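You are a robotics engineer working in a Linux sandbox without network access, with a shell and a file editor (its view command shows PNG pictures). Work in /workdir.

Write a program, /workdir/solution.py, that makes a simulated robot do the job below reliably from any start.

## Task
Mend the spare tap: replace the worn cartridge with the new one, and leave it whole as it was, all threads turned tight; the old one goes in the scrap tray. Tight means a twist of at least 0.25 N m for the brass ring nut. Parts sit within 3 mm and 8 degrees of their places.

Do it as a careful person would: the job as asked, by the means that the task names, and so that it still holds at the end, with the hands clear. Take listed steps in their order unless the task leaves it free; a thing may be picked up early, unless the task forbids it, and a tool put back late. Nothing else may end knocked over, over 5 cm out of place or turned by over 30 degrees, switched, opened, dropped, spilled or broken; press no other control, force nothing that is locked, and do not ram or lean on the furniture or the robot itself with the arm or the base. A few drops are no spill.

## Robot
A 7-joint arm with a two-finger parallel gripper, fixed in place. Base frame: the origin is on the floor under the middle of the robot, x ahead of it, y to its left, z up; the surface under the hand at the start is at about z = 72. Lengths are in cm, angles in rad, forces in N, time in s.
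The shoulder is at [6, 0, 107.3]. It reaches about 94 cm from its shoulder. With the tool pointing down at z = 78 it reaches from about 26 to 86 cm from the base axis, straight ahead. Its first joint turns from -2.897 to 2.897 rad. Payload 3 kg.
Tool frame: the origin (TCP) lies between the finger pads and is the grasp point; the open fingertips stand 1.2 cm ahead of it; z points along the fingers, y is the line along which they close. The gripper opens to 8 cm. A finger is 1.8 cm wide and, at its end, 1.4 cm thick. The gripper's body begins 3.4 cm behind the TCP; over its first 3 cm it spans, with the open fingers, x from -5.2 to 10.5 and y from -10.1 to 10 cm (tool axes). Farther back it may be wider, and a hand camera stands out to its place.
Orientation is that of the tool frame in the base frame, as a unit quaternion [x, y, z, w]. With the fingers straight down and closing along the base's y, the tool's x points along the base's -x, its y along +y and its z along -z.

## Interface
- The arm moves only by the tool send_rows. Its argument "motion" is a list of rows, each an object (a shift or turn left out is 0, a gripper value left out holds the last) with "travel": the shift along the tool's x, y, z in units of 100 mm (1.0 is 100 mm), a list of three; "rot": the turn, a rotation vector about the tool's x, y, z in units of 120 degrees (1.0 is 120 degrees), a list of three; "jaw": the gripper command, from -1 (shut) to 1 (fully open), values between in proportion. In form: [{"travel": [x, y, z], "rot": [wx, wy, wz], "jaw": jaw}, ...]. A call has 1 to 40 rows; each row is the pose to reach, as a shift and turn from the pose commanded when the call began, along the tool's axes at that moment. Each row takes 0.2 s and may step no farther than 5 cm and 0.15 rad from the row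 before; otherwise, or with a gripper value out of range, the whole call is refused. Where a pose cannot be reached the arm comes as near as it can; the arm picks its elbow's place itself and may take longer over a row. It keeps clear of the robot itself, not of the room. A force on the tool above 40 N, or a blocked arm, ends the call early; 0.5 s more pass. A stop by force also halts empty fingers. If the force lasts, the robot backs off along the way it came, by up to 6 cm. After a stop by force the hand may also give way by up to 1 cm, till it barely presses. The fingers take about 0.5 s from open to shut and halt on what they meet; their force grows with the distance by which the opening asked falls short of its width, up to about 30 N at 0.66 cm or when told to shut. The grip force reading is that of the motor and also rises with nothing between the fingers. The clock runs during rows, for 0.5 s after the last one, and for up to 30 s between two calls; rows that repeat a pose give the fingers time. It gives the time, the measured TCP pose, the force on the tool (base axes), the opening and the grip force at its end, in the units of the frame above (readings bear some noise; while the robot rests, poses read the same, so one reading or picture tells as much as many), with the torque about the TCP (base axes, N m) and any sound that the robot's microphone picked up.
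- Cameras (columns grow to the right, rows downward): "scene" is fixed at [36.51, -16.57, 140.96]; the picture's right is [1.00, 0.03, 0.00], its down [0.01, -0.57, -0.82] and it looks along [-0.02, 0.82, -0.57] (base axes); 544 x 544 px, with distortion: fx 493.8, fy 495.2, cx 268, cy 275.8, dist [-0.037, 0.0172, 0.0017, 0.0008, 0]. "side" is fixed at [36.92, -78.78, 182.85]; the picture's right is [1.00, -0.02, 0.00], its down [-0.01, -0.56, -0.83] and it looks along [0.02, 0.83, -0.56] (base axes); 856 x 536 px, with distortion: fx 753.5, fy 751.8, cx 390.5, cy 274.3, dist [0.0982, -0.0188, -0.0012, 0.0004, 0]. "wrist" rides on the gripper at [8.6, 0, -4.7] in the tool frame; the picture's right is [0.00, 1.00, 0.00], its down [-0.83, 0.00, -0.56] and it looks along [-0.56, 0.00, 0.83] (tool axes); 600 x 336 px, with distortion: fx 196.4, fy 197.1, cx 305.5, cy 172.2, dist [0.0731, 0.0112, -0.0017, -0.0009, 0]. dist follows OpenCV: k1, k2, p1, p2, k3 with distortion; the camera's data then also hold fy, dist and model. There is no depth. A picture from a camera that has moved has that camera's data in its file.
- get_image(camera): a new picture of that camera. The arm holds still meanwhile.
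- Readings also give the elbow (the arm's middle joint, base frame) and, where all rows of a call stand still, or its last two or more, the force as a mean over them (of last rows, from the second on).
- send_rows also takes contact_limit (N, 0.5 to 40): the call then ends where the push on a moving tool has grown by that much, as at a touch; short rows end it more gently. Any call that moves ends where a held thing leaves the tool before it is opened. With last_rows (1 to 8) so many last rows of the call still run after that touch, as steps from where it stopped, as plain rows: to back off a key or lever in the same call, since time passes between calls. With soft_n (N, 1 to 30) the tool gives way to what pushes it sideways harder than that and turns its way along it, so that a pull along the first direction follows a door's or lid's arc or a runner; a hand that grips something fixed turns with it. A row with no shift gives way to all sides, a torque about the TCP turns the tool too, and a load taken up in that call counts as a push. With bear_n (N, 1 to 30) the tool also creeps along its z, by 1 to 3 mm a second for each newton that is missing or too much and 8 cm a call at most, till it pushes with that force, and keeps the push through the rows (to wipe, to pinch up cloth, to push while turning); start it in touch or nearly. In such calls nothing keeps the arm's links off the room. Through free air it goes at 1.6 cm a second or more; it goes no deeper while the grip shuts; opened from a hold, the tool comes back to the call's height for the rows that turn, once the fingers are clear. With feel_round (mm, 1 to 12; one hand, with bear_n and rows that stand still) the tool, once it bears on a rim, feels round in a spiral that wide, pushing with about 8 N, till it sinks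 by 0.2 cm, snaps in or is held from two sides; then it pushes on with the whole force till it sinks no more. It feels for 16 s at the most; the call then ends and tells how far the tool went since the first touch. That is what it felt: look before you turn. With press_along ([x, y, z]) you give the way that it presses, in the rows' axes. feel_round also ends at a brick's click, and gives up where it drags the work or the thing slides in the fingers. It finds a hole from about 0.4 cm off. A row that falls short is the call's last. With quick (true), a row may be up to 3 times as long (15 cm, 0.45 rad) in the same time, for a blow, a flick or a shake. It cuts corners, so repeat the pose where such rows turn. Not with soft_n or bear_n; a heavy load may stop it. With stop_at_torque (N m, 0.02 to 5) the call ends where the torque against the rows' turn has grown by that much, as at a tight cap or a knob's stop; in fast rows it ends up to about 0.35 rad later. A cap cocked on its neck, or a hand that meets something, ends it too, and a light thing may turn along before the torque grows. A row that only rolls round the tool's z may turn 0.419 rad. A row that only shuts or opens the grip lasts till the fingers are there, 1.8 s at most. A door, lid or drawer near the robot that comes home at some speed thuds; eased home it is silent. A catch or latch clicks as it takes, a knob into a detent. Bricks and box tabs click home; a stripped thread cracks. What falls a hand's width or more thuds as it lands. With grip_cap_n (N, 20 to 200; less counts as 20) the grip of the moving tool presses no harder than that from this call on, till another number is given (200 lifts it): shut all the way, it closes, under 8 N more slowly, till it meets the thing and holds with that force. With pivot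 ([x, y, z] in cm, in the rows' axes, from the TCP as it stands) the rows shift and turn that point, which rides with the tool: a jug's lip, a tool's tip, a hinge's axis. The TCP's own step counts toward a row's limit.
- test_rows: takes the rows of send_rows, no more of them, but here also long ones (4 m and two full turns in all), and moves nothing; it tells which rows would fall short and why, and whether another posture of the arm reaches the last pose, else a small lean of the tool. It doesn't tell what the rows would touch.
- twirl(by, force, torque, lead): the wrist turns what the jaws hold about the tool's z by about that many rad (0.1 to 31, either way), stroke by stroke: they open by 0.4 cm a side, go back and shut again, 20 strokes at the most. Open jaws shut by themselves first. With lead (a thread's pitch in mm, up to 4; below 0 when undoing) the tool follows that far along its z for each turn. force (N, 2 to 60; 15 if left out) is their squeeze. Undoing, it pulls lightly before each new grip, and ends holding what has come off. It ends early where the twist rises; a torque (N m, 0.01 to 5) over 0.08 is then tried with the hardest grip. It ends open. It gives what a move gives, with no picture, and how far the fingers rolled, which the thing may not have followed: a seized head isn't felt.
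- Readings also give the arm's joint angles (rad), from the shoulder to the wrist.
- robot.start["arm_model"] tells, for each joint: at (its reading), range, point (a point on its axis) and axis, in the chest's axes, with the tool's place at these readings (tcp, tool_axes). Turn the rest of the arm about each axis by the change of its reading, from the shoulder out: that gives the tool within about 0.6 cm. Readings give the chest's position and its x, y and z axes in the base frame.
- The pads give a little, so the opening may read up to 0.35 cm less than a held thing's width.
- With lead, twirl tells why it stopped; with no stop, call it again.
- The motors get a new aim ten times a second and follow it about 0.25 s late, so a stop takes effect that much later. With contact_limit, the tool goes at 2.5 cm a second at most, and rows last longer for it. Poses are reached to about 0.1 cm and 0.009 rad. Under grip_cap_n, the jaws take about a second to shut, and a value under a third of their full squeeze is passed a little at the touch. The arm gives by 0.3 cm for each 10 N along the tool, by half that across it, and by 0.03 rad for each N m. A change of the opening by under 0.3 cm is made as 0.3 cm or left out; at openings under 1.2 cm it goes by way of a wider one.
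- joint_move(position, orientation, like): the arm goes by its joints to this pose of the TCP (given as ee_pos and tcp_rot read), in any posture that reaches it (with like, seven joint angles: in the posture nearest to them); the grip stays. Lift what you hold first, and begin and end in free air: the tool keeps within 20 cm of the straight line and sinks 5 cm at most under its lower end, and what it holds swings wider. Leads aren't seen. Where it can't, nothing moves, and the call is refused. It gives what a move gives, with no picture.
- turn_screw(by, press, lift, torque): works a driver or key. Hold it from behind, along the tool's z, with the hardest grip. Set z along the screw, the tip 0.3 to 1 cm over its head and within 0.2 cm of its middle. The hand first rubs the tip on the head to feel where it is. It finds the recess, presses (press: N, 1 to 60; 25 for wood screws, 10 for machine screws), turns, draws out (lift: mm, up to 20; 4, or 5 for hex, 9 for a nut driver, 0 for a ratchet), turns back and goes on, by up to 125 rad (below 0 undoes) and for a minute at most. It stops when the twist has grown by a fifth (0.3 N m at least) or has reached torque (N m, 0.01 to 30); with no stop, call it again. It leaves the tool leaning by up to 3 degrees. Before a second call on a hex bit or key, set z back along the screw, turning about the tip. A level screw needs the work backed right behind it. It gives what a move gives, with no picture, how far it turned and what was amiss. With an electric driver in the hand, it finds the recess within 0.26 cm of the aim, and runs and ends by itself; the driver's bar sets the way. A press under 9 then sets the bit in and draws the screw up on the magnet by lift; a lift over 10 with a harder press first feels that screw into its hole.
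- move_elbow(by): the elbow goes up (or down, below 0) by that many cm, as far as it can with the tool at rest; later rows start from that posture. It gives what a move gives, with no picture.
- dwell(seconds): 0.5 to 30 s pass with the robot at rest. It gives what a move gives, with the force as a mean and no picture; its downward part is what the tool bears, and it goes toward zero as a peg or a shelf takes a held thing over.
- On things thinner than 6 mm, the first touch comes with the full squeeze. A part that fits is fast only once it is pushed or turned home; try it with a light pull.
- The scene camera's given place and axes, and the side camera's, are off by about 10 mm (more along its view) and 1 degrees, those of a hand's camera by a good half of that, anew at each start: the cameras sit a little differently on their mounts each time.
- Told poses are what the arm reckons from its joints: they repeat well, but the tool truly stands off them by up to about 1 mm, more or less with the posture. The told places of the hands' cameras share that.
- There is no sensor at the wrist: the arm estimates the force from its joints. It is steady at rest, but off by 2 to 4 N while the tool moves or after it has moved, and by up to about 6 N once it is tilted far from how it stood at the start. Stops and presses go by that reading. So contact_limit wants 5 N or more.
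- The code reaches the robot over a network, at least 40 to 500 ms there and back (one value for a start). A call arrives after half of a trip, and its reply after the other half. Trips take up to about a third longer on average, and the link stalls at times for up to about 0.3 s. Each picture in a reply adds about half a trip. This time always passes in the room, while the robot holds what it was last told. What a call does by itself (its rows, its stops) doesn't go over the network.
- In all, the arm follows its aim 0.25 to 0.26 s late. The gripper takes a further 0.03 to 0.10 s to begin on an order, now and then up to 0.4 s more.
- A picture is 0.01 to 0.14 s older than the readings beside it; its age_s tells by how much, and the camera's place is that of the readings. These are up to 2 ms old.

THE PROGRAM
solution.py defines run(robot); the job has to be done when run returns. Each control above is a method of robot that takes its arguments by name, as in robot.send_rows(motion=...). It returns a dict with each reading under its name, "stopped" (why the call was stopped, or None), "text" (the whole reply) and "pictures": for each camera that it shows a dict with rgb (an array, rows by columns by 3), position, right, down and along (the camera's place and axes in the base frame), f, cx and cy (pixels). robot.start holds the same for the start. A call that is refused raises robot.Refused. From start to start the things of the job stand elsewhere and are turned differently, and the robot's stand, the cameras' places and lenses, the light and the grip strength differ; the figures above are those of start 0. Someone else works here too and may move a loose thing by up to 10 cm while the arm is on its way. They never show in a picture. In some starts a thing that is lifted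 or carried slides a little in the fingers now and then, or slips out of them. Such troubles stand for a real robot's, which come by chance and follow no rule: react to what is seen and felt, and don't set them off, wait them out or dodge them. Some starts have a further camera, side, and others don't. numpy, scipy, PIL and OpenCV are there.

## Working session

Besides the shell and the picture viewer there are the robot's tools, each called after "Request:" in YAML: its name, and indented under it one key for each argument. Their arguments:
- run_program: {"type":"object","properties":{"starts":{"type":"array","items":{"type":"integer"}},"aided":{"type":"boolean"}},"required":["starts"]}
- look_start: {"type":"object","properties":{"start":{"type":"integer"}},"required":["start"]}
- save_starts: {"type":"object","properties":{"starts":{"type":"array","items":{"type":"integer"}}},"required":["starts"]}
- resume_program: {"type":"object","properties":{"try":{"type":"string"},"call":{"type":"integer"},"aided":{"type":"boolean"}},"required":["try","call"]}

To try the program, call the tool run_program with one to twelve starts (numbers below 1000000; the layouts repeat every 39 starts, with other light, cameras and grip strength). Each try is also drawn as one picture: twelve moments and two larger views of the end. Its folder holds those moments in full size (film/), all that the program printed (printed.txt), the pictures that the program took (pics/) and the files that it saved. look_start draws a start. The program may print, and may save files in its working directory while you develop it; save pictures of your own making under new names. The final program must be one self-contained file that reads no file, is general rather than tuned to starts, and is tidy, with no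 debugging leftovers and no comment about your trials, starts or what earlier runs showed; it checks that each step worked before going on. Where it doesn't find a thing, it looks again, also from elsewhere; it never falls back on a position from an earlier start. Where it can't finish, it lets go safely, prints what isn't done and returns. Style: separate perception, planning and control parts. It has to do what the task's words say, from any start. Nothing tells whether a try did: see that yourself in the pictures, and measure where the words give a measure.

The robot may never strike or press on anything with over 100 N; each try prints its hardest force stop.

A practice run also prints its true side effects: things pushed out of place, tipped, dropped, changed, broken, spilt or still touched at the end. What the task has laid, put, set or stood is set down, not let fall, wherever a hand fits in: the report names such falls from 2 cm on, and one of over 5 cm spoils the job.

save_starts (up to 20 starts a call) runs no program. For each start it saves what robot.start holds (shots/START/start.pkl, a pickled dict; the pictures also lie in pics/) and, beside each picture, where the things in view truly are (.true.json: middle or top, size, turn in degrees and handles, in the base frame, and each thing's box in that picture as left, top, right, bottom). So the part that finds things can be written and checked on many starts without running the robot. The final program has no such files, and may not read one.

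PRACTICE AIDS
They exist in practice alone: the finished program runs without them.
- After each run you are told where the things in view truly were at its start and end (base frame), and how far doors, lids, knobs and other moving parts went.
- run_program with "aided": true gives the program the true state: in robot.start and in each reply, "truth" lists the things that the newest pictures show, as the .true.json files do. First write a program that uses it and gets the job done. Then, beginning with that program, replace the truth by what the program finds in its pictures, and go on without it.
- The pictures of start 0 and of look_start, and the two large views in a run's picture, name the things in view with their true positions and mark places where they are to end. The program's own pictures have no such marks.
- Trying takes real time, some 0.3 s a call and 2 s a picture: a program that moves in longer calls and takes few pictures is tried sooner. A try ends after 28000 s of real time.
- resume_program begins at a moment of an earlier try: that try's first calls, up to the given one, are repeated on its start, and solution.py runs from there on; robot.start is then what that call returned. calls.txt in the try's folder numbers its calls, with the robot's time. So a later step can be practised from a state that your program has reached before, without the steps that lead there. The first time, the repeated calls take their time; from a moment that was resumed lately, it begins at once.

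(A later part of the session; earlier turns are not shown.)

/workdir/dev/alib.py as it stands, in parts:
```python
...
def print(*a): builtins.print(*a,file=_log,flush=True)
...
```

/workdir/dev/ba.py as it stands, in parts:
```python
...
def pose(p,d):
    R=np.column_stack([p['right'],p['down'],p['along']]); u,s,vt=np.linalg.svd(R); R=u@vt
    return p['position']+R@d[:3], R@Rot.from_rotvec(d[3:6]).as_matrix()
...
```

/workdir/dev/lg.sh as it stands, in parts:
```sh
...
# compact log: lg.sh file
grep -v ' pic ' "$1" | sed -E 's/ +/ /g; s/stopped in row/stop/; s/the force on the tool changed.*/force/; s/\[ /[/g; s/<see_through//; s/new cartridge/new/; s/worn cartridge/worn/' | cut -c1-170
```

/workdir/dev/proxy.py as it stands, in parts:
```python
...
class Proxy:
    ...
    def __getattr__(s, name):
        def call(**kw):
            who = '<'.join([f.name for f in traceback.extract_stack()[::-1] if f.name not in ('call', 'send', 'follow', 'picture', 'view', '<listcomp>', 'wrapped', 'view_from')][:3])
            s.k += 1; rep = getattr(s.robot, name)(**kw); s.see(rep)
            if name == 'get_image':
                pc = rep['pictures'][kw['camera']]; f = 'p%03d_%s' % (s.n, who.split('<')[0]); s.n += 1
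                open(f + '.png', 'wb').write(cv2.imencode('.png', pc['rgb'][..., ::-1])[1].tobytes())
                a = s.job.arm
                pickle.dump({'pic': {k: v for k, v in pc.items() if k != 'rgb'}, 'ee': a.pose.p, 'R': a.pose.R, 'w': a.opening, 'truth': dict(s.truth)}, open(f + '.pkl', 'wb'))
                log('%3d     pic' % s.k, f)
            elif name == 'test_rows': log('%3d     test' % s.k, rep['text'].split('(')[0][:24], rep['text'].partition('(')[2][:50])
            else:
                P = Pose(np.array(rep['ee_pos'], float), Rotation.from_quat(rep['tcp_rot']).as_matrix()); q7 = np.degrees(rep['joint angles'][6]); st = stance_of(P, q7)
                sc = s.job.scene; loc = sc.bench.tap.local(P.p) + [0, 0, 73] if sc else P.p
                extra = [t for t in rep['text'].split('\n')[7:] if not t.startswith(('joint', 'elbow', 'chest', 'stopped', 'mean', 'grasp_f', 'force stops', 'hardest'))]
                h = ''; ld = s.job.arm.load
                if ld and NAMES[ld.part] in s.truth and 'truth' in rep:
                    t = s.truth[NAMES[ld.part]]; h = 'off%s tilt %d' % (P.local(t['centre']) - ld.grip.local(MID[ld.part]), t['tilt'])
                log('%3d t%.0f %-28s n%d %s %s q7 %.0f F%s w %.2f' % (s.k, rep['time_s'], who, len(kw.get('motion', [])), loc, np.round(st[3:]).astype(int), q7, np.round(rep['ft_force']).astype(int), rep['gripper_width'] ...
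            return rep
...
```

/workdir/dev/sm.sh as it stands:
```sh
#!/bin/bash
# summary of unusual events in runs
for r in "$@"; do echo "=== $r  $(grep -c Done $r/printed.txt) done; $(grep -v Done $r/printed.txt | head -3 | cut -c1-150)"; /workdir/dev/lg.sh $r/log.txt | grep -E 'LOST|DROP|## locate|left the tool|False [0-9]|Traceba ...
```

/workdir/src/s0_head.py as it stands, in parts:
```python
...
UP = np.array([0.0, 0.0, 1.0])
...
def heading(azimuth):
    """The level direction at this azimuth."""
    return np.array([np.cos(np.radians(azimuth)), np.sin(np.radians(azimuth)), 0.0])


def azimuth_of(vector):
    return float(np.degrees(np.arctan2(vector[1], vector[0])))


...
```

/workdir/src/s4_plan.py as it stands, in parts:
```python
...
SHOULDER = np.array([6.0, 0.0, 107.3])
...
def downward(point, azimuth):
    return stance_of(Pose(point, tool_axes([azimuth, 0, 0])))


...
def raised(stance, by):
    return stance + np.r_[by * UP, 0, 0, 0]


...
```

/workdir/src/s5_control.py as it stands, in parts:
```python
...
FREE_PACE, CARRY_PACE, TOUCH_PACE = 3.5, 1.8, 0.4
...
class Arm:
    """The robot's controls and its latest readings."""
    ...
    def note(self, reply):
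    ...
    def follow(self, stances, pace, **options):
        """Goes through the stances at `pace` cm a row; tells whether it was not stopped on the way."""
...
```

```bash
cd /workdir; sed -i "s/'force stops', 'hardest'/'stops so far'/" dev/proxy.py; sed -i "s/|stops so far|/|passed its limit|/" dev/sm.sh; sed -i "s/s\/<see_through\/\/;/s\/<see_through\/\/; s\/..stops so far.*\/\/;/" dev/lg.sh; cat dev/lg.sh; dev/lg.sh runs/029_start59/log.txt | tail -75 | cut -c1-150
```

```text
#!/bin/bash
# compact log: lg.sh file
grep -v ' pic ' "$1" | sed -E 's/ +/ /g; s/stopped in row/stop/; s/the force on the tool changed.*/force/; s/\[ /[/g; s/<see_through//; s/..stops so far.*//; s/new cartridge/new/; s/worn cartridge/worn/' | cut -c1-170
 ## measure_tap tap [44.24 57.06 73. ] yaw -44.7 | err [0.05 0.15] 0.3 0.2s
169 t337 travel<take_off<set_aside n3 [0.07 0.05 90.42] [225 0 0] q7 -6 F[0 1 -2] w 7.98 
170 t339 feel<take_off<set_aside n7 [-0.02 0. 86.03] [225 0 0] q7 -7 F[1 1 -2] w 7.98 
171 t340 jaws<close_on<take_off n3 [0.03 -0.01 86.06] [225 0 0] q7 -7 F[4 -1 -2] w 5.42 
172 t342 pull_free<take_off<set_aside n5 [-0.04 0.01 86.97] [225 0 0] q7 -7 F[1 1 -3] w 5.42 off[0.15 0.01 -0.18] tilt 0 
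173 t348 travel<land<put_down n24 [-10.9 -19.63 76.34] [225 0 0] q7 -1 F[-1 0 -2] w 5.42 off[0.11 0. -0.11] tilt 0 
174 t350 feel<land<put_down n11 [-11. -19.63 73.72] [225 0 0] q7 -3 F[1 1 -2] w 5.42 off[0.11 0.04 -0.13] tilt 0 stop 9: force
175 t352 jaws<let_go<land n3 [-10.99 -19.62 73.72] [225 0 0] q7 -3 F[1 1 -1] w 8.00 
176 t353 withdraw<land<put_down n5 [-10.97 -19.62 80.68] [225 0 0] q7 3 F[0 1 -2] w 8.00 
 ## find_again support 9.9 area 11.7 moved [-0.15 -0.1 0.01]
 ## confirm dome at [-11.02 -19.58 -1. ] yaw -135 tilt 0 | err [0.13 0.1 0. ] yaw -0 tilt 0 0.3s
 ## set_aside ======== dome True 0.9s
178 t357 travel<measure_tap<take_off n12 [-0.11 0.04 96.07] [225 0 0] q7 -5 F[0 1 -2] w 8.00 
 ## measure_tap tap [44.17 57. 73. ] yaw -44.8 | err [-0.02 0.09] 0.2 0.2s
180 t361 travel<take_off<set_aside n15 [-0.02 0.02 89.9 ] [146 0 0] q7 67 F[1 0 -3] w 8.00 
181 t363 feel<take_off<set_aside n6 [0.04 -0.03 86.02] [145 0 0] q7 67 F[0 0 -2] w 8.00 
182 t364 jaws<close_on<take_off n3 [0.03 -0.04 86.01] [145 0 0] q7 66 F[0 1 -2] w 4.75 
183 t368 roll<unscrew<take_off n18 [0.1 0.06 86.14] [412 0 0] q7 -178 F[5 0 -3] w 4.68 off[-0.1 -0.02 -0.01] tilt 0 
184 t371 jaws<let_go<unscrew n3 [0.1 0.06 86.14] [412 0 0] q7 -178 F[1 0 -2] w 6.49 
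185 t374 roll<unscrew<take_off n14 [0.02 0.02 86.15] [124 0 0] q7 86 F[0 -2 -2] w 6.49 
186 t376 jaws<close_on<unscrew n3 [-0.02 -0.01 86.17] [124 0 0] q7 86 F[-2 -2 -1] w 4.81 
187 t380 roll<unscrew<take_off n20 [0.07 0.07 86.34] [411 0 0] q7 -176 F[3 0 -3] w 4.81 off[-0.12 0.01 0.09] tilt 0 
188 t382 jaws<let_go<unscrew n3 [0.03 -0.03 86.32] [411 0 0] q7 -176 F[0 1 -2] w 6.51 
189 t385 roll<unscrew<take_off n13 [-0.04 -0.06 86.29] [125 0 0] q7 86 F[0 1 -1] w 6.51 
190 t386 jaws<close_on<unscrew n3 [0.01 -0.01 86.28] [125 0 0] q7 85 F[0 1 -1] w 4.72 
191 t391 roll<unscrew<take_off n20 [0.1 0.06 86.45] [411 0 0] q7 -177 F[4 1 -2] w 4.68 off[-0.11 -0.01 0. ] tilt 0 
192 t392 jaws<let_go<unscrew n3 [-0.02 0.03 86.45] [411 0 0] q7 -177 F[1 1 -1] w 6.49 
193 t395 roll<unscrew<take_off n13 [-0. -0.02 86.47] [124 0 0] q7 86 F[0 1 -1] w 6.49 
194 t397 jaws<close_on<unscrew n3 [0. 0. 86.49] [125 0 0] q7 86 F[0 1 -1] w 4.83 
195 t401 roll<unscrew<take_off n20 [0.03 0.03 86.62] [411 0 0] q7 -177 F[2 0 -2] w 4.83 off[-0.07 -0.08 0.07] tilt 0 
196 t404 feel<unscrew<take_off n10 [0.03 0.01 87.43] [411 0 0] q7 -176 F[1 0 -3] w 4.83 off[-0.05 -0.07 0.08] tilt 0 
 !!!! DROP ring nut row 2 of 25
197 t406 travel<land<put_down n7 [0.03 -0.02 92.76] [411 0 0] q7 -177 F[0 0 -1] w 5.82 off[-0.03 0.1 6.21] tilt 0 
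198 t408 travel<land<put_down n3 [0.03 -0.02 92.76] [411 0 0] q7 -177 F[0 0 -1] w 0.00 off[-0.03 0.1 6.21] tilt 0 
 ## set_aside LOST [44.17 56.97 92.76]
199 t409 withdraw<recover n5 [0.1 -0.04 99.79] [411 0 0] q7 -176 F[0 1 -1] w 0.00 
200 t411 jaws<withdraw<recover n3 [0.09 -0.04 99.79] [411 0 0] q7 -176 F[0 1 -1] w 7.98 
201 t413 travel<look_round<locate n5 [-0.01 0.03 95.47] [396 0 0] q7 -162 F[1 0 -1] w 7.98 
203 t417 travel<look_round<locate n19 [-0. -0.03 95.5 ] [276 0 0] q7 -50 F[0 0 -1] w 7.98 
205 t422 travel<look_round<locate n19 [0.02 -0.01 95.49] [156 0 0] q7 62 F[0 -1 -1] w 7.98 
 ## look_round support -1.2 area 9.9 tilt 67 3.3s
 ## locate ring nut not loose rib True 3.3s
207 t428 travel<measure_tap<take_off n12 [0.06 0. 96.02] [225 0 0] q7 -2 F[1 0 -2] w 7.98 
 ## measure_tap tap [44.16 57.01 73. ] yaw -44.7 | err [-0.03 0.1 ] 0.3 0.2s
209 t432 travel<take_off<set_aside n15 [-0.02 0.01 89.93] [145 0 0] q7 70 F[0 1 -2] w 7.98 
210 t434 feel<take_off<set_aside n6 [-0.03 0.03 85.97] [145 0 0] q7 69 F[0 0 -1] w 7.98 
211 t436 jaws<close_on<take_off n3 [-0.03 -0.04 85.97] [145 0 0] q7 69 F[0 0 0] w 4.83 
212 t440 roll<unscrew<take_off n18 [-0.48 0.28 86.37] [415 1 0] q7 -176 F[2 11 -3] w 4.83 off[-0.33 -0.03 -0.68] tilt 1 
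213 t443 feel<unscrew<take_off n10 [-0.24 -0.03 86.84] [415 0 0] q7 -176 F[1 1 -1] w 4.83 off[-0.37 -0.07 -0.71] tilt 0 stop 10: force
214 t444 unscrew<take_off<set_aside n3 [-0.5 0.25 86.59] [415 0 0] q7 -176 F[0 -2 3] w 4.83 off[-0.36 -0.09 -0.66] tilt 0 
215 t446 jaws<let_go<unscrew n3 [-0.51 0.24 86.58] [415 0 0] q7 -176 F[2 0 -1] w 6.51 
216 t449 roll<unscrew<take_off n13 [-0.47 0.25 86.36] [129 0 -1] q7 85 F[1 0 -2] w 6.51 
217 t450 jaws<close_on<unscrew n3 [-0.51 0.05 86.33] [130 0 0] q7 85 F[-3 -5 -1] w 4.75 
218 t455 roll<unscrew<take_off n19 [-0.46 0.17 86.47] [414 1 0] q7 -176 F[-2 -5 -2] w 4.70 off[0.42 0.01 -0.98] tilt 11 
219 t457 feel<unscrew<take_off n10 [-0.46 0.21 87.22] [414 0 0] q7 -176 F[-2 -3 -3] w 4.70 off[0.38 -0. -1.03] tilt 11 
220 t463 travel<land<put_down n25 [4.85 -9.02 83.99] [283 0 0] q7 -58 F[1 0 -2] w 4.70 off[0.39 0.05 -0.96] tilt 11 
221 t469 travel<land<put_down n25 [10.91 -19.57 76.2 ] [135 0 0] q7 56 F[0 0 -2] w 4.70 off[0.43 -0.05 -1.05] tilt 11 
222 t471 feel<land<put_down n11 [10.98 -19.59 73.25] [135 0 0] q7 52 F[0 2 -2] w 4.70 off[0.43 0.04 -1. ] tilt 11 stop 10: the force on the tool passe
223 t473 jaws<let_go<land n3 [10.99 -19.59 73.25] [135 0 0] q7 52 F[0 1 -2] w 8.00 
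224 t474 withdraw<land<put_down n5 [10.97 -19.59 80.23] [135 0 0] q7 61 F[0 0 -1] w 8.00 
 ## find_again support 11.8 area 13.9 moved [-0.39 0.39 0.01]
 ## confirm ring nut at [11. -19.54 -1. ] yaw 135 tilt 0 | err [0.33 -0.21 -0.05] yaw -0 tilt 0 0.3s
 ## set_aside ======== ring nut True 1.1s
226 t479 travel<measure_tray<scrap n19 [16.53 -9.01 98.02] [225 0 0] q7 22 F[0 0 -2] w 8.00 
228 t481 travel<measure_tap<take_off n7 [9.8 -5.28 98. ] [225 0 0] q7 40 F[0 1 -2] w 8.00 ['out of reach, approached as far as the arm can: row 3 (row
229 t482 travel<measure_tap<take_off n5 [9.81 -5.28 97.99] [225 0 0] q7 40 F[0 1 -2] w 8.00 ['out of reach, approached as far as the arm can: row 1 (r
230 t483 jaws<let_go<stand_clear n3 [9.81 -5.28 97.99] [225 0 0] q7 40 F[0 1 -2] w 8.00 
231 t485 withdraw<stand_clear<run n5 [9.85 -5.33 105.07] [225 0 0] q7 38 F[1 1 -2] w 8.00 
232 t487 travel<stand_clear<run n5 [-0.04 -13.97 104.91] [225 0 0] q7 52 F[1 0 -3] w 8.00 
{'name': 'chrome lever', 'centre': [28.8, 38.8, 74.2], 'size': [12.5, 4.4, 4.3], 'yaw': -93.0, 'tilt': 0, 'foot_top_z': [72.0, 76.3]}
{'name': 'chrome dome', 'centre': [22.5, 50.8, 73.3], 'size': [5.5, 5.5, 2.6], 'yaw': -45.0, 'tilt': 0, 'foot_top_z': [72.0, 74.6]}
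{'name': 'brass ring nut', 'centre': [37.9, 35.6, 73.0], 'size': [4.9, 4.9, 1.9], 'yaw': 178.0, 'tilt': 0, 'foot_top_z': [72.0, 73.9]}
{'name': 'worn', 'centre': [43.8, 57.1, 85.7], 'size': [3.5, 3.7, 6.9], 'yaw': 63.0, 'tilt': 0, 'foot_top_z': [82.2, 89.1]}
{'name': 'new', 'centre': [30.6, 66.4, 76.5], 'size': [3.5, 3.7, 6.9], 'yaw': -140.0, 'tilt': 0, 'foot_top_z': [73.0, 79.9]}
{'name': 'spare tap', 'centre': [46.1, 61.8, 79.3], 'size': [23.5, 12.0, 12.6], 'yaw': 64.0, 'tilt': 0, 'foot_top_z': [73.0, 85.6]}
```

```bash
cd /workdir; grep -E '^228|^229' runs/029_start59/log.txt | cut -c100-700; tail -5 runs/029_start59/calls.txt | cut -c1-300; grep -c . runs/029_start59/calls.txt; grep -l 'out of reach' runs/02[4-9]*/log.txt
```

```text
    ['out of reach, approached as far as the arm can: row 3 (row 3: joint 1 at its end (1 is at the shoulder); short by 2.8 cm and 0.0 rad)', 'stops so far: 2, the hardest at 40 N']
    ['out of reach, approached as far as the arm can: row 1 (row 1: joint 1 at its end (1 is at the shoulder); short by 3.3 cm and 0.0 rad)', 'stops so far: 2, the hardest at 40 N']
228 481.3 s send_rows
229 482.1 s send_rows
230 483.3 s send_rows
231 484.9 s send_rows
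232 486.6 s send_rows
232
runs/025_start10/log.txt
runs/025_start8/log.txt
runs/029_start59/log.txt
```

```bash
cd /workdir; dev/lg.sh runs/029_start53/log.txt | tail -52 | cut -c1-150
```

```text
 ## find_again support 11.9 area 18.5 moved [-0.03 0.05 0. ]
 ## confirm worn at [1.96 -8.25 1.95] yaw 145 tilt 89 | err [0.09 -0.07 -0.02] yaw -80 tilt 90 0.3s
107 t258 pick<shift<scrap n3 [2.17 -10.68 78.69] [226 1 -4] q7 17 F[0 -1 1] w 6.58 
 ## find_again support 10.1 area 16.7 moved [-0.07 0.02 0. ]
 ## confirm worn at [1.96 -8.25 1.95] yaw 145 tilt 89 | err [0.09 -0.07 -0.02] yaw -80 tilt 90 0.3s
109 t261 feel<pick<shift n8 [1.96 -10.56 74.93] [226 1 -3] q7 17 F[1 -1 -2] w 6.58 
110 t262 jaws<close_on<pick n3 [1.98 -10.54 75.03] [226 1 -3] q7 17 F[0 0 -2] w 3.38 
 !!!! DROP worn row 1 of 17
111 t264 travel<land<shift n6 [1.97 -10.56 77.47] [226 0 0] q7 20 F[1 -3 -1] w 4.37 off[0.17 0.04 2.47] tilt 90 
112 t265 travel<land<shift n3 [1.88 -10.46 77.89] [226 0 0] q7 20 F[1 0 -2] w 0.00 off[0.23 -2.38 3.08] tilt 90 stop 2: the force on the tool passed i
 ## scrap LOST [34.79 58.77 77.89]
113 t267 withdraw<recover n5 [1.94 -10.5 84.91] [226 0 0] q7 20 F[1 0 -4] w 0.00 
114 t269 jaws<withdraw<recover n3 [1.92 -10.5 84.89] [226 0 0] q7 20 F[1 0 -4] w 8.01 
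115 t272 travel<look_round<locate n13 [1.87 -10.48 95.52] [164 0 0] q7 79 F[0 -2 -1] w 8.01 
117 t277 travel<look_round<locate n19 [1.9 -10.42 95.45] [284 0 0] q7 -36 F[2 -2 1] w 8.01 
119 t282 travel<look_round<locate n19 [1.9 -10.49 95.53] [404 0 0] q7 -149 F[1 -1 0] w 8.01 
 ## look_round support 14.5 area 23.5 tilt 91 3.9s
 ## locate worn at [6.79 -8.17 1.8 ] yaw 137 tilt 91 | err [0.06 0.01 0.04] yaw 91 tilt 90 rib False 3.9s
121 t292 travel<measure_tray<scrap n28 [16.35 -9.15 97.97] [225 0 0] q7 8 F[1 -1 -2] w 8.01 
123 test every row is in reach 
124 test every row is in reach 
125 t296 travel<pick<shift n9 [7.08 -10.67 81.81] [226 -1 -3] q7 14 F[1 0 0] w 8.01 
126 t297 jaws<pick<shift n3 [7.08 -10.68 81.81] [226 -1 -3] q7 14 F[1 0 0] w 6.60 
127 t298 pick<shift<scrap n2 [7.13 -10.58 81.69] [226 -1 -3] q7 14 F[1 0 0] w 6.60 
 ## find_again support 13.0 area 22.1 moved [0.01 -0.02 0. ]
 ## confirm worn at [6.79 -8.17 1.8 ] yaw 137 tilt 91 | err [0.06 0.01 0.04] yaw 91 tilt 90 0.3s
129 t300 pick<shift<scrap n3 [6.99 -10.68 78.59] [226 -1 -3] q7 14 F[0 -1 0] w 6.60 
 ## find_again support 12.1 area 20.1 moved [-0.02 -0. 0. ]
 ## confirm worn at [6.79 -8.17 1.8 ] yaw 137 tilt 91 | err [0.06 0.01 0.04] yaw 91 tilt 90 0.3s
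131 t303 feel<pick<shift n8 [6.75 -10.55 74.82] [226 -1 -3] q7 14 F[1 -1 1] w 6.60 
132 t305 jaws<close_on<pick n3 [6.79 -10.58 74.77] [226 -1 -3] q7 14 F[0 -1 -1] w 3.35 
 !!!! DROP worn row 9 of 14
133 t308 travel<land<shift n14 [16.52 -7.73 82.83] [255 0 0] q7 -19 F[1 -1 -1] w 4.37 off[-5.65 1.59 6.41] tilt 0 
134 t310 travel<land<shift n3 [16.52 -7.73 82.83] [255 0 0] q7 -19 F[1 -1 -1] w 0.00 off[-5.65 1.59 6.41] tilt 0 
 ## scrap LOST [47.14 50.44 82.83]
135 t311 withdraw<recover n5 [16.6 -7.74 89.79] [255 0 0] q7 -20 F[2 -1 0] w 0.00 
136 t313 jaws<withdraw<recover n3 [16.59 -7.74 89.77] [255 0 0] q7 -20 F[2 -1 0] w 7.98 
137 t318 travel<look_round<locate n18 [16.46 -7.73 95.51] [151 0 0] q7 78 F[0 -2 0] w 7.98 
139 t322 travel<look_round<locate n19 [16.5 -7.75 95.46] [271 0 0] q7 -35 F[0 -2 -1] w 7.98 
141 t327 travel<look_round<locate n19 [16.55 -7.75 95.5 ] [391 0 0] q7 -149 F[2 -1 0] w 7.98 
 ## look_round support 6.4 area 14.8 tilt 0 3.5s
 ## locate worn at [12.86 -4.56 0.01] yaw 136 tilt 0 | err [-0.01 0.03 -0.04] yaw 28 tilt 0 rib False 3.5s
143 t336 travel<measure_tray<scrap n26 [16.32 -9.05 98.09] [225 0 0] q7 9 F[0 -1 -1] w 7.98 
145 t340 jaws<let_go<stand_clear n3 [16.33 -9.06 98.06] [225 0 0] q7 9 F[0 -1 -1] w 7.98 
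146 t342 withdraw<stand_clear<run n5 [16.33 -9.01 105.06] [225 0 0] q7 8 F[1 -1 0] w 7.98 
147 t344 travel<stand_clear<run n6 [0.03 -14.01 105.04] [225 0 0] q7 25 F[0 0 0] w 7.98 
{'name': 'chrome lever', 'centre': [29.7, 50.7, 74.2], 'size': [12.5, 4.4, 4.3], 'yaw': -45.0, 'tilt': 0, 'foot_top_z': [72.0, 76.3]}
{'name': 'chrome dome', 'centre': [19.2, 61.5, 73.3], 'size': [5.5, 5.5, 2.6], 'yaw': -45.0, 'tilt': 0, 'foot_top_z': [72.0, 74.6]}
{'name': 'brass ring nut', 'centre': [42.3, 38.2, 73.0], 'size': [4.9, 4.9, 1.9], 'yaw': 18.0, 'tilt': 0, 'foot_top_z': [72.0, 73.9]}
{'name': 'worn', 'centre': [46.7, 55.3, 76.5], 'size': [3.5, 3.7, 6.9], 'yaw': -162.0, 'tilt': 0, 'foot_top_z': [73.0, 79.9]}
{'name': 'new', 'centre': [25.8, 78.6, 76.5], 'size': [3.5, 3.7, 6.9], 'yaw': -149.0, 'tilt': 0, 'foot_top_z': [73.0, 79.9]}
{'name': 'spare tap', 'centre': [44.4, 63.8, 79.3], 'size': [23.5, 12.0, 12.6], 'yaw': -45.0, 'tilt': 0, 'foot_top_z': [73.0, 85.6]}
```

```bash
cd /workdir; cat > solution.py <<'E'
import numpy as np
def run(robot):
    def show(r): print(np.round(r['joint angles'],2), r['elbow'], r['ee_pos'], r['time_s'], r.get('stopped'))
    show(robot.start)
    for by in (5, 30, 30):
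        r = robot.move_elbow(by=by); show(r); print(r['text'].split('\n')[-2:])
E
cat dev/t20.py; cat dev/t18.py | head -40
```

```text
# Monte Carlo of planner coverage
from t18 import *
import warnings; warnings.simplefilter('error')
rng=np.random.default_rng(int(sys.argv[2]) if len(sys.argv)>2 else 0)
TAPS=[[40.7,60.5],[51.3,64],[51.3,56.9],[44.2,64],[47.7,60.5],[54.8,60.5],[51.3,49.9],[47.7,46.3],[58.3,56.9],[40.7,67.5],[47.7,67.5],[47.7,67.5]]
def solve(S,part,depth=0):
    if fitting_load(part,S) is not None: return depth
    if depth>3: return -2
    o=next(shifts(part,S,parking_spots(part,S,S.loose[part].p),True),None)
    if o is None: return -1
    L=o[1][0]; P=L.pose
    if P.tilt<=part.steady: P=standing(at_height(P.p,S.bench.ground(P.p)),P.yaw)
    else:
        # falls to side
        z=P.R[:,2]; ax=unit(np.cross(UP,z)); R=turn(ax,90-P.tilt)@P.R; c=P.world(part.centre)
        P=Pose(settle(part.fine,S.bench,(c-R@part.centre)[None],R[None])[0],R)
    S.loose[part]=P
    return solve(S,part,depth+1)
def clear(S,part,P):
    pts=P.world(part.coarse.points); oth=np.vstack(S.clouds(part)+S.fixtures()[:2])[::5]
    from scipy.spatial import cKDTree
    g=S.bench.ground(pts)
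    return cKDTree(oth).query(pts)[0].min()>0.5 and g.max()<74 and S.bench.mat.local(pts)[:,1].max()<12 and S.bench.mat.local(pts)[:,1].min()>-32
def why(S,part):
    pose,relief=S.loose[part],Relief(S,part); G=list(any_grips(part,pose)); R=[(l,lean,st) for l,lean,st in G if with_room(l,pose,relief)]
    return 'grips %d roomy %d'%(len(G),len(R))+(' pitch %.0f..%.0f az %s'%(min(r[2][4] for r in R),max(r[2][4] for r in R),sorted({int(r[2][3]//20*20) for r in R})) if R else '')+' spots %d'%len(parking_spots(part,S,pose.p))
mode=sys.argv[1]; res=[]
while len(res)<60:
    tap=TAPS[rng.integers(len(TAPS))]; S=scene(tap); T=S.bench.tap
    if mode=='mover':
        part=[NEW,NEW,NEW,NUT,DOME,LEVER][rng.integers(6)]
        if part is NEW: S.loose[NEW]=T@standing([rng.uniform(-19,-10.5),rng.uniform(-4.4,-.6),0],rng.uniform(0,360))
        if part in(DOME,LEVER): del S.loose[NUT]; S.stack=[NEW,NUT]
        if part is LEVER: del S.loose[DOME]; S.stack+=[DOME]
        p=S.loose[part].p+rng.uniform(6,10)*heading(rng.uniform(0,360)); p[2]=S.bench.ground(p); P=Pose(p,S.loose[part].R); tag=''
    else:
        part,tilt,roll=[(NEW,90,rng.uniform(0,360)),(NEW,90,rng.uniform(0,360)),(NUT,180,0),(NUT,0,0),(DOME,180,0),(DOME,0,0),(LEVER,90,90),(LEVER,23,0),(LEVER,162,0)][rng.integers(9)]
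        if part in(DOME,LEVER): del S.loose[NUT]; S.stack=[NEW,NUT]
        if part is LEVER: del S.loose[DOME]; S.stack+=[DOME]
        P=rest(S,part,rng.uniform(-24,12),rng.uniform(-26,5),rng.uniform(0,360),tilt,roll); tag='t%d'%tilt
    if not clear(S,part,P): continue
    S.loose[part]=P; r=solve(S,part); res.append(r)
    if r<0: print(r,part.name,tag,'tap',tap,'uv',T.local(P.world(part.centre))[:2],'r %.0f'%np.hypot(*(P.p-SHOULDER)[:2]),'axis az %.0f'%wrap(azimuth_of(P.R[:,2])+45),'now',T.local(S.loose[part].p)[:2],round(S.loose[part].tilt),why(S,part))
print(mode,{k:res.count(k) for k in sorted(set(res))})
import sys,glob,time
exec(''.join(open(f).read() for f in sorted(glob.glob('/workdir/src/s[0-4]*.py'))))
np.set_printoptions(precision=1,suppress=True,linewidth=200)
def scene(tap):
    mat=standing(np.r_[tap,72]+2*heading(-45),-45); S=Scene(Bench(mat,mat.shifted(UP),mat@standing(TRAY_ON_MAT,0)))
    S.bare=list(mat.world(TABLE_SPOTS))+list(mat.world(MAT_SPOTS)); S.stack=[]
    T=S.bench.tap
    S.loose={LEVER:T@standing([0,-19.5,-1],0),DOME:T@standing([-11,-19.5,-1],0),NUT:T@standing([-22,-19.5,-1],0)}
    return S
def show(S,part,tag):
    t0=time.time(); g=fitting_grip(part,S); T=S.bench.tap
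    if g is not None: print(tag,'fit grip az',stance_of(S.loose[part]@g)[3].round(),'fit',fitting_stance(part,g,S)[3].round()); return
    o=next(shifts(part,S,parking_spots(part,S,S.loose[part].p),True),None)
    if o is None: print(tag,'NONE %.1fs'%(time.time()-t0)); return
    l,L=o; L=L[0]; print(tag,'hold',l.grip.p[2],'pick',stance_of(S.loose[part]@l.grip)[3:],'land',T.local(L.pose.p)[:2],L.stance[3:],'tilt %.0f drop %.1f'%(L.pose.tilt,L.drop),'%.1fs'%(time.time()-t0))
def rest(S,part,u,v,az,tilt,roll):
    R=Rotation.from_euler('ZYZ',[az,tilt,roll],degrees=True).as_matrix(); p=S.bench.tap.world([u,v,0])-R@part.centre
    return Pose(settle(part.fine,S.bench,p[None],R[None])[0],R)
if __name__=='__main__':
  for tap in ([47.7,67.5],[47.7,46.3]):
    S=scene(tap)
    for u,v,y in((-16.5,0,-60),(-11,-3,32),(-11,4,0),(-18,4,20)):
        S.loose[NEW]=S.bench.tap@standing([u,v,0],y+45); show(S,NEW,'new %d %d'%(u,v))
    del S.loose[NEW]
    for part,tilt,roll in((NEW,90,0),(NUT,180,0),(DOME,90,0),(LEVER,90,90),(LEVER,23,0),(LEVER,162,0)):
        for u,v,az in((-14,-6,30),(8,-9,200),(3,-26,100)):
            old=S.loose.get(part); S.loose[part]=rest(S,part,u,v,az,tilt,roll); show(S,part,'%s t%d @%d,%d az%d'%(part.name[:5],tilt,u,v,az))
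            if old: S.loose[part]=old
            else: del S.loose[part]
```

Request:
resume_program:
  try: "029_start59"
  call: 226
  aided: true

```text
start 59: the program ran to its end; ended at 482 s after 3 calls; force stops 2, the hardest at 40 N; side effects: tap body was pushed out of place; picture: runs/030_start59/film.png
truly, at the start (base frame, cm): new cartridge middle [30.6, 66.4, 76.5], turned -140.0 degrees; chrome dome middle [44.2, 56.9, 85.5], turned -45.0 degrees; chrome lever middle [47.1, 54.0, 89.0], turned -45.0 degrees; scrap tray top [55.2, 37.5, 73.4], turned -45.0 degrees
truly, at the end (base frame, cm): new cartridge middle [30.6, 66.4, 76.5], turned -140.0 degrees; brass ring nut middle [37.9, 35.6, 73.0], turned 178.0 degrees; chrome dome middle [22.5, 50.8, 73.3], turned -45.0 degrees; chrome lever middle [28.8, 38.8, 74.2], turned -93.0 degrees; worn cartridge middle [43.8, 57.1, 85.7], turned 63.0 degrees; scrap tray top [55.2, 37.5, 73.4], turned -45.0 degrees; scrap tray middle [55.2, 37.5, 74.1], turned -45.0 degrees; spare tap middle [46.1, 61.8, 79.3], turned 64.0 degrees; green work board middle [45.6, 55.5, 72.5], turned -45.0 degrees; tap leaflet middle [68.2, 68.9, 85.3], turned -42.0 degrees
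[ 2.71 -0.61 -1.85  2.   -0.68  1.06  0.39] [27.49, -1.1, 131.9] [49.57, 38.97, 98.04] 479.4 None
[ 2.85 -0.43 -2.04  2.02 -0.47  0.97  0.26] [24.02, 2.3, 134.41] [49.56, 39.01, 98.02] 480.5 None
['chest axes: [[1.0, 0.0, 0.0], [0.0, 1.0, 0.0], [0.0, 0.0, 1.0]]', 'stops so far: 2, the hardest at 40 N']
[ 2.85 -0.43 -2.04  2.02 -0.47  0.97  0.26] [24.02, 2.3, 134.41] [49.56, 39.01, 98.02] 481.3 None
['chest axes: [[1.0, 0.0, 0.0], [0.0, 1.0, 0.0], [0.0, 0.0, 1.0]]', 'stops so far: 2, the hardest at 40 N']
[ 2.85 -0.43 -2.04  2.02 -0.47  0.97  0.26] [24.02, 2.3, 134.41] [49.56, 39.01, 98.02] 482.2 None
['chest axes: [[1.0, 0.0, 0.0], [0.0, 1.0, 0.0], [0.0, 0.0, 1.0]]', 'stops so far: 2, the hardest at 40 N']
```

```bash
cd /workdir; cat src/s[0-5]*.py > solution.py; cat >> solution.py <<'E'
def run(robot):
    def show(r): print(np.round(r['joint angles'],2), r['elbow'], r['ee_pos'], r['time_s'], r.get('stopped'))
    show(robot.start); arm = Arm(robot)
    bearing = azimuth_of(arm.pose.p - SHOULDER)
    goal = downward(SHOULDER + 55 * heading(bearing) + 3 * UP, bearing + 184)
    arm.follow([raised(arm.stance, 12), goal], FREE_PACE)
    show(robot.dwell(seconds=0.5))
    r = robot.joint_move(position=arm.pose.p.tolist(), orientation=Rotation.from_matrix(arm.pose.R).as_quat().tolist(), like=[np.radians(bearing), 0.1, 0, 2.0, 0, 1.1, 0.0]); show(r); print(r['text'][-300:])
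    arm.note(r)
    arm.follow([downward(np.array([44,57,98.]), 225)], FREE_PACE); show(robot.dwell(seconds=0.5))
E
```

```text
(no output)
```

Request:
resume_program:
  try: "029_start59"
  call: 226
  aided: true

```text
start 59: the program ran to its end; ended at 489 s after 5 calls; force stops 0; side effects: tap body was pushed out of place; picture: runs/031_start59/film.png
truly, at the start (base frame, cm): new cartridge middle [30.6, 66.4, 76.5], turned -140.0 degrees; chrome dome middle [44.2, 56.9, 85.5], turned -45.0 degrees; chrome lever middle [47.1, 54.0, 89.0], turned -45.0 degrees; scrap tray top [55.2, 37.5, 73.4], turned -45.0 degrees
truly, at the end (base frame, cm): new cartridge middle [30.6, 66.4, 76.5], turned -140.0 degrees; brass ring nut middle [37.9, 35.6, 73.0], turned 178.0 degrees; chrome dome middle [22.5, 50.8, 73.3], turned -45.0 degrees; chrome lever middle [28.8, 38.8, 74.2], turned -93.0 degrees; worn cartridge middle [43.8, 57.1, 85.7], turned 63.0 degrees; scrap tray top [55.2, 37.5, 73.4], turned -45.0 degrees; spare tap middle [46.1, 61.8, 79.3], turned 64.0 degrees; green work board middle [45.6, 55.5, 72.5], turned -45.0 degrees; tap leaflet middle [68.2, 68.9, 85.3], turned -42.0 degrees; scrap tray middle [55.2, 37.5, 74.1], turned -45.0 degrees
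[ 2.71 -0.61 -1.85  2.   -0.68  1.06  0.39] [27.49, -1.1, 131.9] [49.57, 38.97, 98.04] 479.4 None
[ 2.37 -0.48 -1.45  1.98 -0.5   1.26  0.3 ] [21.48, -3.83, 135.79] [46.97, 36.7, 110.23] 482.2 None
[ 0.85 -0.02 -0.12  2.01 -0.    1.15 -0.07] [11.79, 5.11, 139.0] [46.98, 36.7, 110.28] 485.7 None
rist_torque: [-0.15, 0.06, 0.1]
gripper_width: 8.0
grasp_force: 0.1
joint angles: [0.85, -0.019, -0.12, 2.009, -0.002, 1.147, -0.068]
elbow: [11.79, 5.11, 139.0]
chest position: [-0.0, -0.01, 107.29]
chest axes: [[1.0, 0.0, 0.0], [0.0, 1.0, 0.0], [0.0, 0.0, 1.0]]
stops so far: 2, the hardest at 40 N
[ 0.98  0.5   0.01  1.6  -0.    1.04  0.2 ] [18.51, 18.69, 131.0] [44.01, 57.06, 97.94] 489.1 None
```

```bash
cd /workdir; dev/lg.sh runs/029_start54/log.txt | grep -v 'travel<look_round' | tail -36 | cut -c1-150; cat > dev/mont.py <<'E'
import sys,cv2,numpy as np
ims=[cv2.imread(f) for f in sys.argv[2:]]
while len(ims)%2: ims.append(ims[0]*0)
cv2.imwrite(sys.argv[1],np.vstack([np.hstack(ims[i:i+2]) for i in range(0,len(ims),2)]))
E
python3 dev/mont.py /tmp/m.png runs/029_start54/p02[0-2]_*.png runs/029_start54/p02[5-7]_*.png
```

```text
 !!!! DROP worn row 4 of 17
 90 t199 travel<scrap n9 [0.96 -3.35 94.45] [225 0 0] q7 19 F[-1 1 0] w 1.84 off[17.12 -13.36 17.92] tilt 90 
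 91 t201 travel<scrap n3 [0.96 -3.35 94.45] [225 0 0] q7 19 F[-1 1 1] w 0.00 off[17.12 -13.36 17.92] tilt 90 
 ## scrap LOST [46.19 57.41 94.45]
 92 t202 withdraw<recover n5 [0.93 -3.41 101.48] [225 0 0] q7 17 F[-1 1 0] w 0.00 
 93 t204 jaws<withdraw<recover n3 [0.93 -3.41 101.47] [225 0 0] q7 17 F[-1 1 0] w 8.00 
 ## look_round support -1.6 area 18.9 tilt 108 3.7s
 ## locate worn not loose rib True 3.7s
100 t225 travel<measure_tray<scrap n26 [16.36 -9.06 98.14] [225 0 0] q7 5 F[0 2 -1] w 8.00 
102 t228 travel<measure_tap<take_off n7 [0.01 -0.01 95.9 ] [225 0 0] q7 20 F[0 1 0] w 8.00 
 ## measure_tap tap [47.85 60.47 73. ] yaw -44.9 | err [0.16 -0.04] 0.1 0.2s
104 t229 travel<take_off<scrap n3 [0. -0.09 89.29] [226 0 0] q7 21 F[0 3 0] w 8.00 
105 t230 feel<take_off<scrap n2 [0. 0.08 88.6 ] [225 0 0] q7 21 F[-1 2 -1] w 8.00 
106 t232 jaws<close_on<take_off n3 [-0.01 0.08 88.6 ] [225 0 0] q7 21 F[-1 2 -1] w 0.00 
107 t233 jaws<close_on<take_off n3 [-0.01 0.08 88.6 ] [225 0 0] q7 21 F[-1 2 -1] w 8.00 
 ## scrap LOST [47.85 60.47 88.55]
108 t235 withdraw<recover n5 [-0.03 0.04 95.57] [225 0 0] q7 20 F[-1 1 0] w 8.00 
 ## look_round support -1.5 area 11.7 tilt 134 3.6s
 ## locate worn not loose rib True 3.6s
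 ## look_round support -1.1 area 16.8 tilt 121 4.0s
 ## look_round support -0.6 area 16.6 tilt 116 2.9s
 ## look_round support -0.7 area 18.4 tilt 103 3.9s
 ## look_round support -0.8 area 16.9 tilt 109 3.9s
 ## look_round support 7.8 area 19.9 tilt 88 2.1s
 ## look_round support 9.9 area 21.1 tilt 82 3.7s
 ## locate worn at [54.23 14. 0.75] yaw 29 tilt 82 | err [51.83 -0.24 0.45] yaw -76 tilt 90 rib True 20.5s
151 t342 travel<measure_tray<scrap n24 [16.4 -8.82 98.05] [225 0 0] q7 24 F[1 1 0] w 8.00 
153 t344 jaws<let_go<stand_clear n3 [16.34 -8.83 98.03] [225 0 0] q7 24 F[0 2 0] w 8.00 
154 t345 withdraw<stand_clear<run n5 [16.36 -8.83 105.02] [225 0 0] q7 21 F[-1 1 0] w 8.00 
155 t347 travel<stand_clear<run n6 [0.03 -14.06 104.98] [225 0 0] q7 36 F[-1 1 0] w 8.00 
{'name': 'chrome lever', 'centre': [36.8, 43.8, 74.2], 'size': [12.5, 4.4, 4.3], 'yaw': -45.0, 'tilt': 0, 'foot_top_z': [72.0, 76.3]}
{'name': 'chrome dome', 'centre': [26.2, 54.3, 73.3], 'size': [5.5, 5.5, 2.6], 'yaw': -45.0, 'tilt': 0, 'foot_top_z': [72.0, 74.6]}
{'name': 'brass ring nut', 'centre': [18.4, 62.0, 73.0], 'size': [4.9, 4.9, 1.9], 'yaw': 19.0, 'tilt': 0, 'foot_top_z': [72.0, 73.9]}
{'name': 'worn', 'centre': [43.6, 35.7, 73.7], 'size': [3.5, 3.7, 6.9], 'yaw': -165.0, 'tilt': 90, 'foot_top_z': [71.1, 76.2]}
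{'name': 'new', 'centre': [34.3, 68.1, 76.5], 'size': [3.5, 3.7, 6.9], 'yaw': -5.0, 'tilt': 0, 'foot_top_z': [73.0, 79.9]}
{'name': 'spare tap', 'centre': [51.4, 56.8, 79.3], 'size': [23.5, 12.0, 12.6], 'yaw': -45.0, 'tilt': 0, 'foot_top_z': [73.0, 85.6]}
```

View /tmp/m.png

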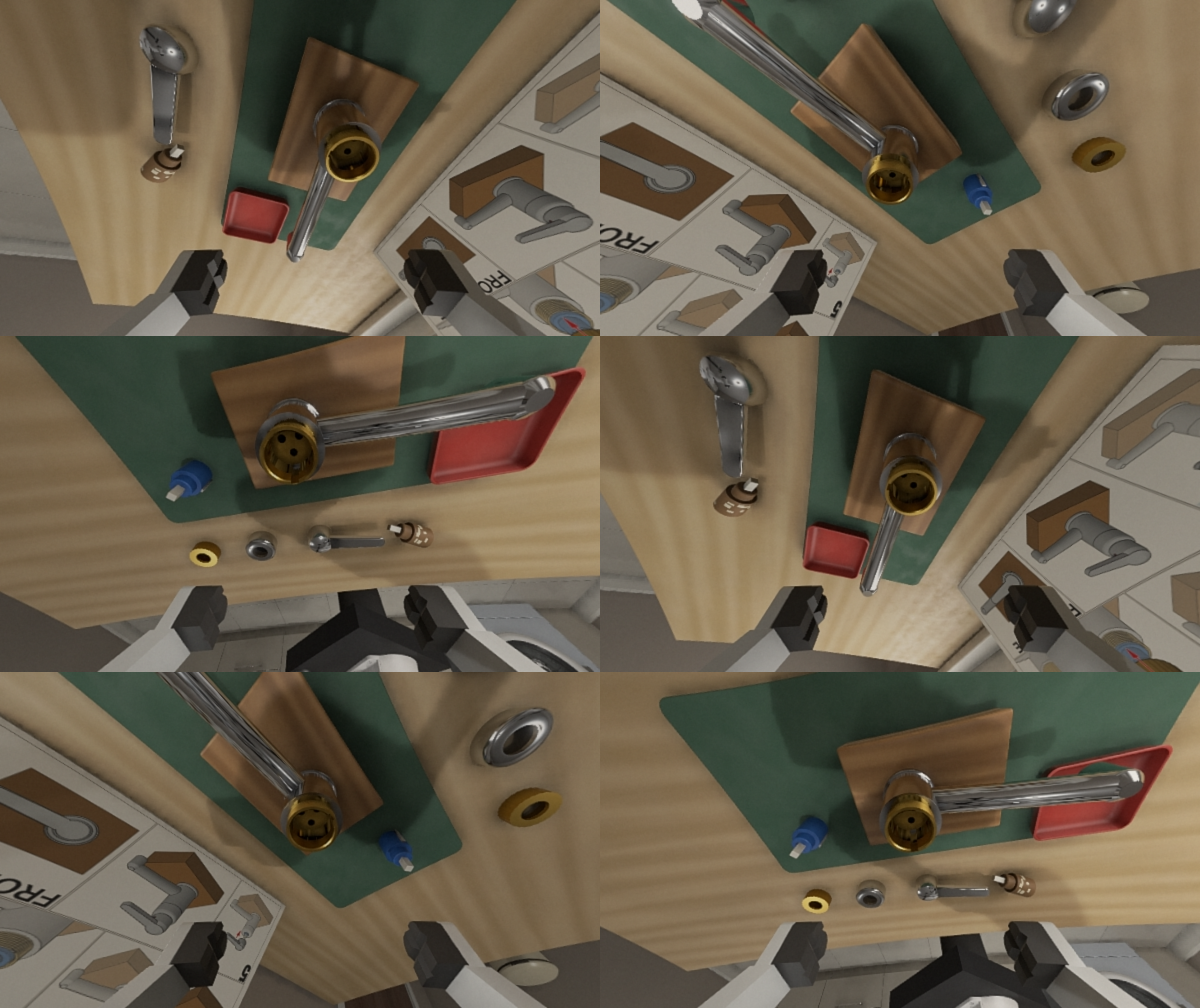

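```bash
cd /workdir/dev; export OMP_NUM_THREADS=1; (timeout 550 python3 t20.py fall 1 > /tmp/f1.txt 2>&1 &); timeout 550 python3 t20.py mover 1 > /tmp/m1.txt 2>&1; sleep 20; cut -c1-190 /tmp/f1.txt /tmp/m1.txt
```

```text
-2 lever t162 tap [58.3, 56.9] uv [-14. -21.] r 59 axis az 34 now [-23.4 -20.9] 90 grips 266 roomy 2 pitch -52..-45 az [180] spots 12
-1 new cartridge t90 tap [54.8, 60.5] uv [ 10.7 -21.3] r 57 axis az -141 now [ 12.4 -20. ] 90 grips 238 roomy 0 spots 4
-1 new cartridge t90 tap [58.3, 56.9] uv [  6.3 -13.9] r 62 axis az 36 now [  4.5 -15.2] 90 grips 204 roomy 0 spots 4
-1 new cartridge t90 tap [40.7, 67.5] uv [-10.   -1.5] r 80 axis az -97 now [-9.8  0.7] 90 grips 128 roomy 0 spots 3
-2 lever t162 tap [47.7, 67.5] uv [-19.9 -11.6] r 75 axis az 78 now [-23.4 -20.9] 90 grips 237 roomy 2 pitch -52..-45 az [180] spots 11
-1 new cartridge t90 tap [51.3, 64] uv [-19.    4.5] r 87 axis az 46 now [-20.6   2.9] 90 grips 0 roomy 0 spots 4
-1 new cartridge t90 tap [47.7, 67.5] uv [  8.9 -10. ] r 67 axis az 154 now [ 10.8 -11. ] 90 grips 89 roomy 0 spots 3
-1 lever t23 tap [51.3, 64] uv [-13.7   3.4] r 85 axis az 31 now [-14.4   3. ] 23 grips 130 roomy 0 spots 12
-1 new cartridge t90 tap [44.2, 64] uv [ -4.8 -14.7] r 63 axis az 3 now [ -7.  -14.9] 90 grips 102 roomy 0 spots 4
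-2 lever t162 tap [51.3, 56.9] uv [ -9.9 -10.6] r 64 axis az 110 now [-23.4 -20.9] 90 grips 270 roomy 2 pitch -52..-45 az [180] spots 12
fall {-2: 3, -1: 7, 0: 10, 1: 20, 2: 19, 3: 1}
-1 new cartridge  tap [40.7, 67.5] uv [-8.5  3.3] r 82 axis az 45 now [-8.5  3.3] 0 grips 158 roomy 0 spots 3
-1 lever  tap [47.7, 46.3] uv [  5.9 -11.7] r 51 axis az 45 now [  5.9 -11.7] 0 grips 862 roomy 0 spots 13
-1 new cartridge  tap [51.3, 64] uv [-10.4   3. ] r 84 axis az 45 now [-10.4   3. ] 0 grips 122 roomy 0 spots 4
-1 new cartridge  tap [40.7, 67.5] uv [-28.1   0.8] r 89 axis az 45 now [-28.1   0.8] 0 grips 0 roomy 0 spots 3
mover {-1: 4, 0: 41, 1: 15}
```

```bash
cd /workdir; for f in $(grep -l 'left the tool' runs/0[0-2]*/log.txt); do echo "== $f"; dev/lg.sh $f | grep -A12 'left the tool' | grep -E 'left the tool|## locate' | cut -c1-140; done 2>/dev/null | head -70
```

```text
== runs/018_start1/log.txt
go t273 p[50.2 64.52 92.99] az 419.9 q7 -3.03 el 118 F[0.1 1.5 1. ] Tz -0.02 w 0.00 g 30 held [0.37 -2.64 7.2 ] yaw 261 tilt 0 stop 5: the h
stop 5: the held thing left the tool; the commanded pose is now the measured one
== runs/020_start10/log.txt
lift t98 p[58.27 56.79 93.79] az 422.3 q7 -3.17 el 119 F[-1.4 1.9 -2.1] Tz -0.11 w 0.00 g 32 held [0.08 -0.04 7.99] yaw 338 tilt 0 stop 4: t
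== runs/020_start11/log.txt
carry t25 p[30.73 47.86 86.41] az 134.8 q7 1.87 el 135 F[-0.3 1. -0.4] Tz 0.00 w 0.00 g 33 held [-5.53 -11.22 12.46] yaw 169 tilt 95 stop 11
== runs/020_start8/log.txt
lift t157 p[34.32 54.11 87.74] az 174.7 q7 1.30 el 132 F[0. 1.5 -0.4] Tz -0.02 w 0.00 g 21 held [0.07 -0.02 11.24] yaw 180 tilt 0 stop 4: th
== runs/022_start29/log.txt
lift t56 p[47.7 53.38 92.85] az 225.1 q7 0.16 el 130 F[-2.1 0. 2. ] Tz 0.06 w 0.00 g 26 held [-0.03 0.02 7.25] yaw 91 tilt 0 stop 4: the hel
== runs/022_start9/log.txt
go t257 p[28.72 63.06 92.33] az 253.7 q7 -0.23 el 130 F[1. -2.5 0.1] Tz 0.04 w 0.00 g 29 stop 4: the held thing left the tool; th 
== runs/028_start40/log.txt
 36 t95 feel<land<put_down n15 [-18.98 -6.98 77.4 ] [315 0 0] q7 -55 F[0 4 0] w 0.00 off[0. -0.76 2.55] tilt 0 stop 4: the held thing left t
 ## locate dome at [-18.91 -6.25 0.01] yaw 0 tilt 0 | err [0.03 -0.05 0.01] yaw -0 tilt 0 rib True 4.0s
 64 t176 travel<land<put_down n27 [-9.33 -16.72 77.8 ] [331 0 0] q7 -69 F[0 1 1] w 0.00 off[1.88 -1.18 4.04] tilt 0 stop 24: the held thing 
 ## locate ring nut at [-7.86 -14.94 -0.99] yaw 0 tilt 0 | err [0.1 0.09 -0.04] yaw 0 tilt 0 rib True 2.7s
 97 t242 travel<insert<install n32 [-9.38 -2.65 86.35] [275 0 0] q7 -26 F[-1 2 0] w 0.00 off[-0.46 0.6 6.95] tilt 0 stop 8: the held thing l
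 ## locate new at [-9.99 -2.78 0.01] yaw 16 tilt 0 | err [0.08 -0.05 -0.04] yaw -1 tilt 0 rib True 3.9s
156 t453 travel<insert<install n28 [-14.78 -5.17 79.4 ] [332 0 0] q7 -76 F[0 2 0] w 0.00 off[-1.13 0.06 4.55] tilt 0 stop 7: the held thing 
 ## locate dome at [-15.83 -5.49 0.01] yaw 0 tilt 0 | err [0.06 0.01 0.01] yaw -0 tilt 0 rib True 3.3s
== runs/028_start45/log.txt
 53 t132 travel<land<put_down n28 [-22.03 -19.44 76.21] [315 0 0] q7 -48 F[2 -1 -1] w 0.00 off[0.42 -0.35 2.46] tilt 0 stop 28: the held thi
 ## locate ring nut at [-21.65 -19.05 -0.99] yaw 0 tilt 0 | err [0.01 0.06 -0.04] yaw 0 tilt 0 rib True 2.9s
== runs/029_start53/log.txt
 59 t150 travel<land<put_down n27 [0.27 -0.27 93.28] [436 0 0] q7 -178 F[1 -1 0] w 0.00 off[0.52 -0.34 6.13] tilt 12 stop 4: the held thing 
 ## locate ring nut not loose rib False 2.7s
```

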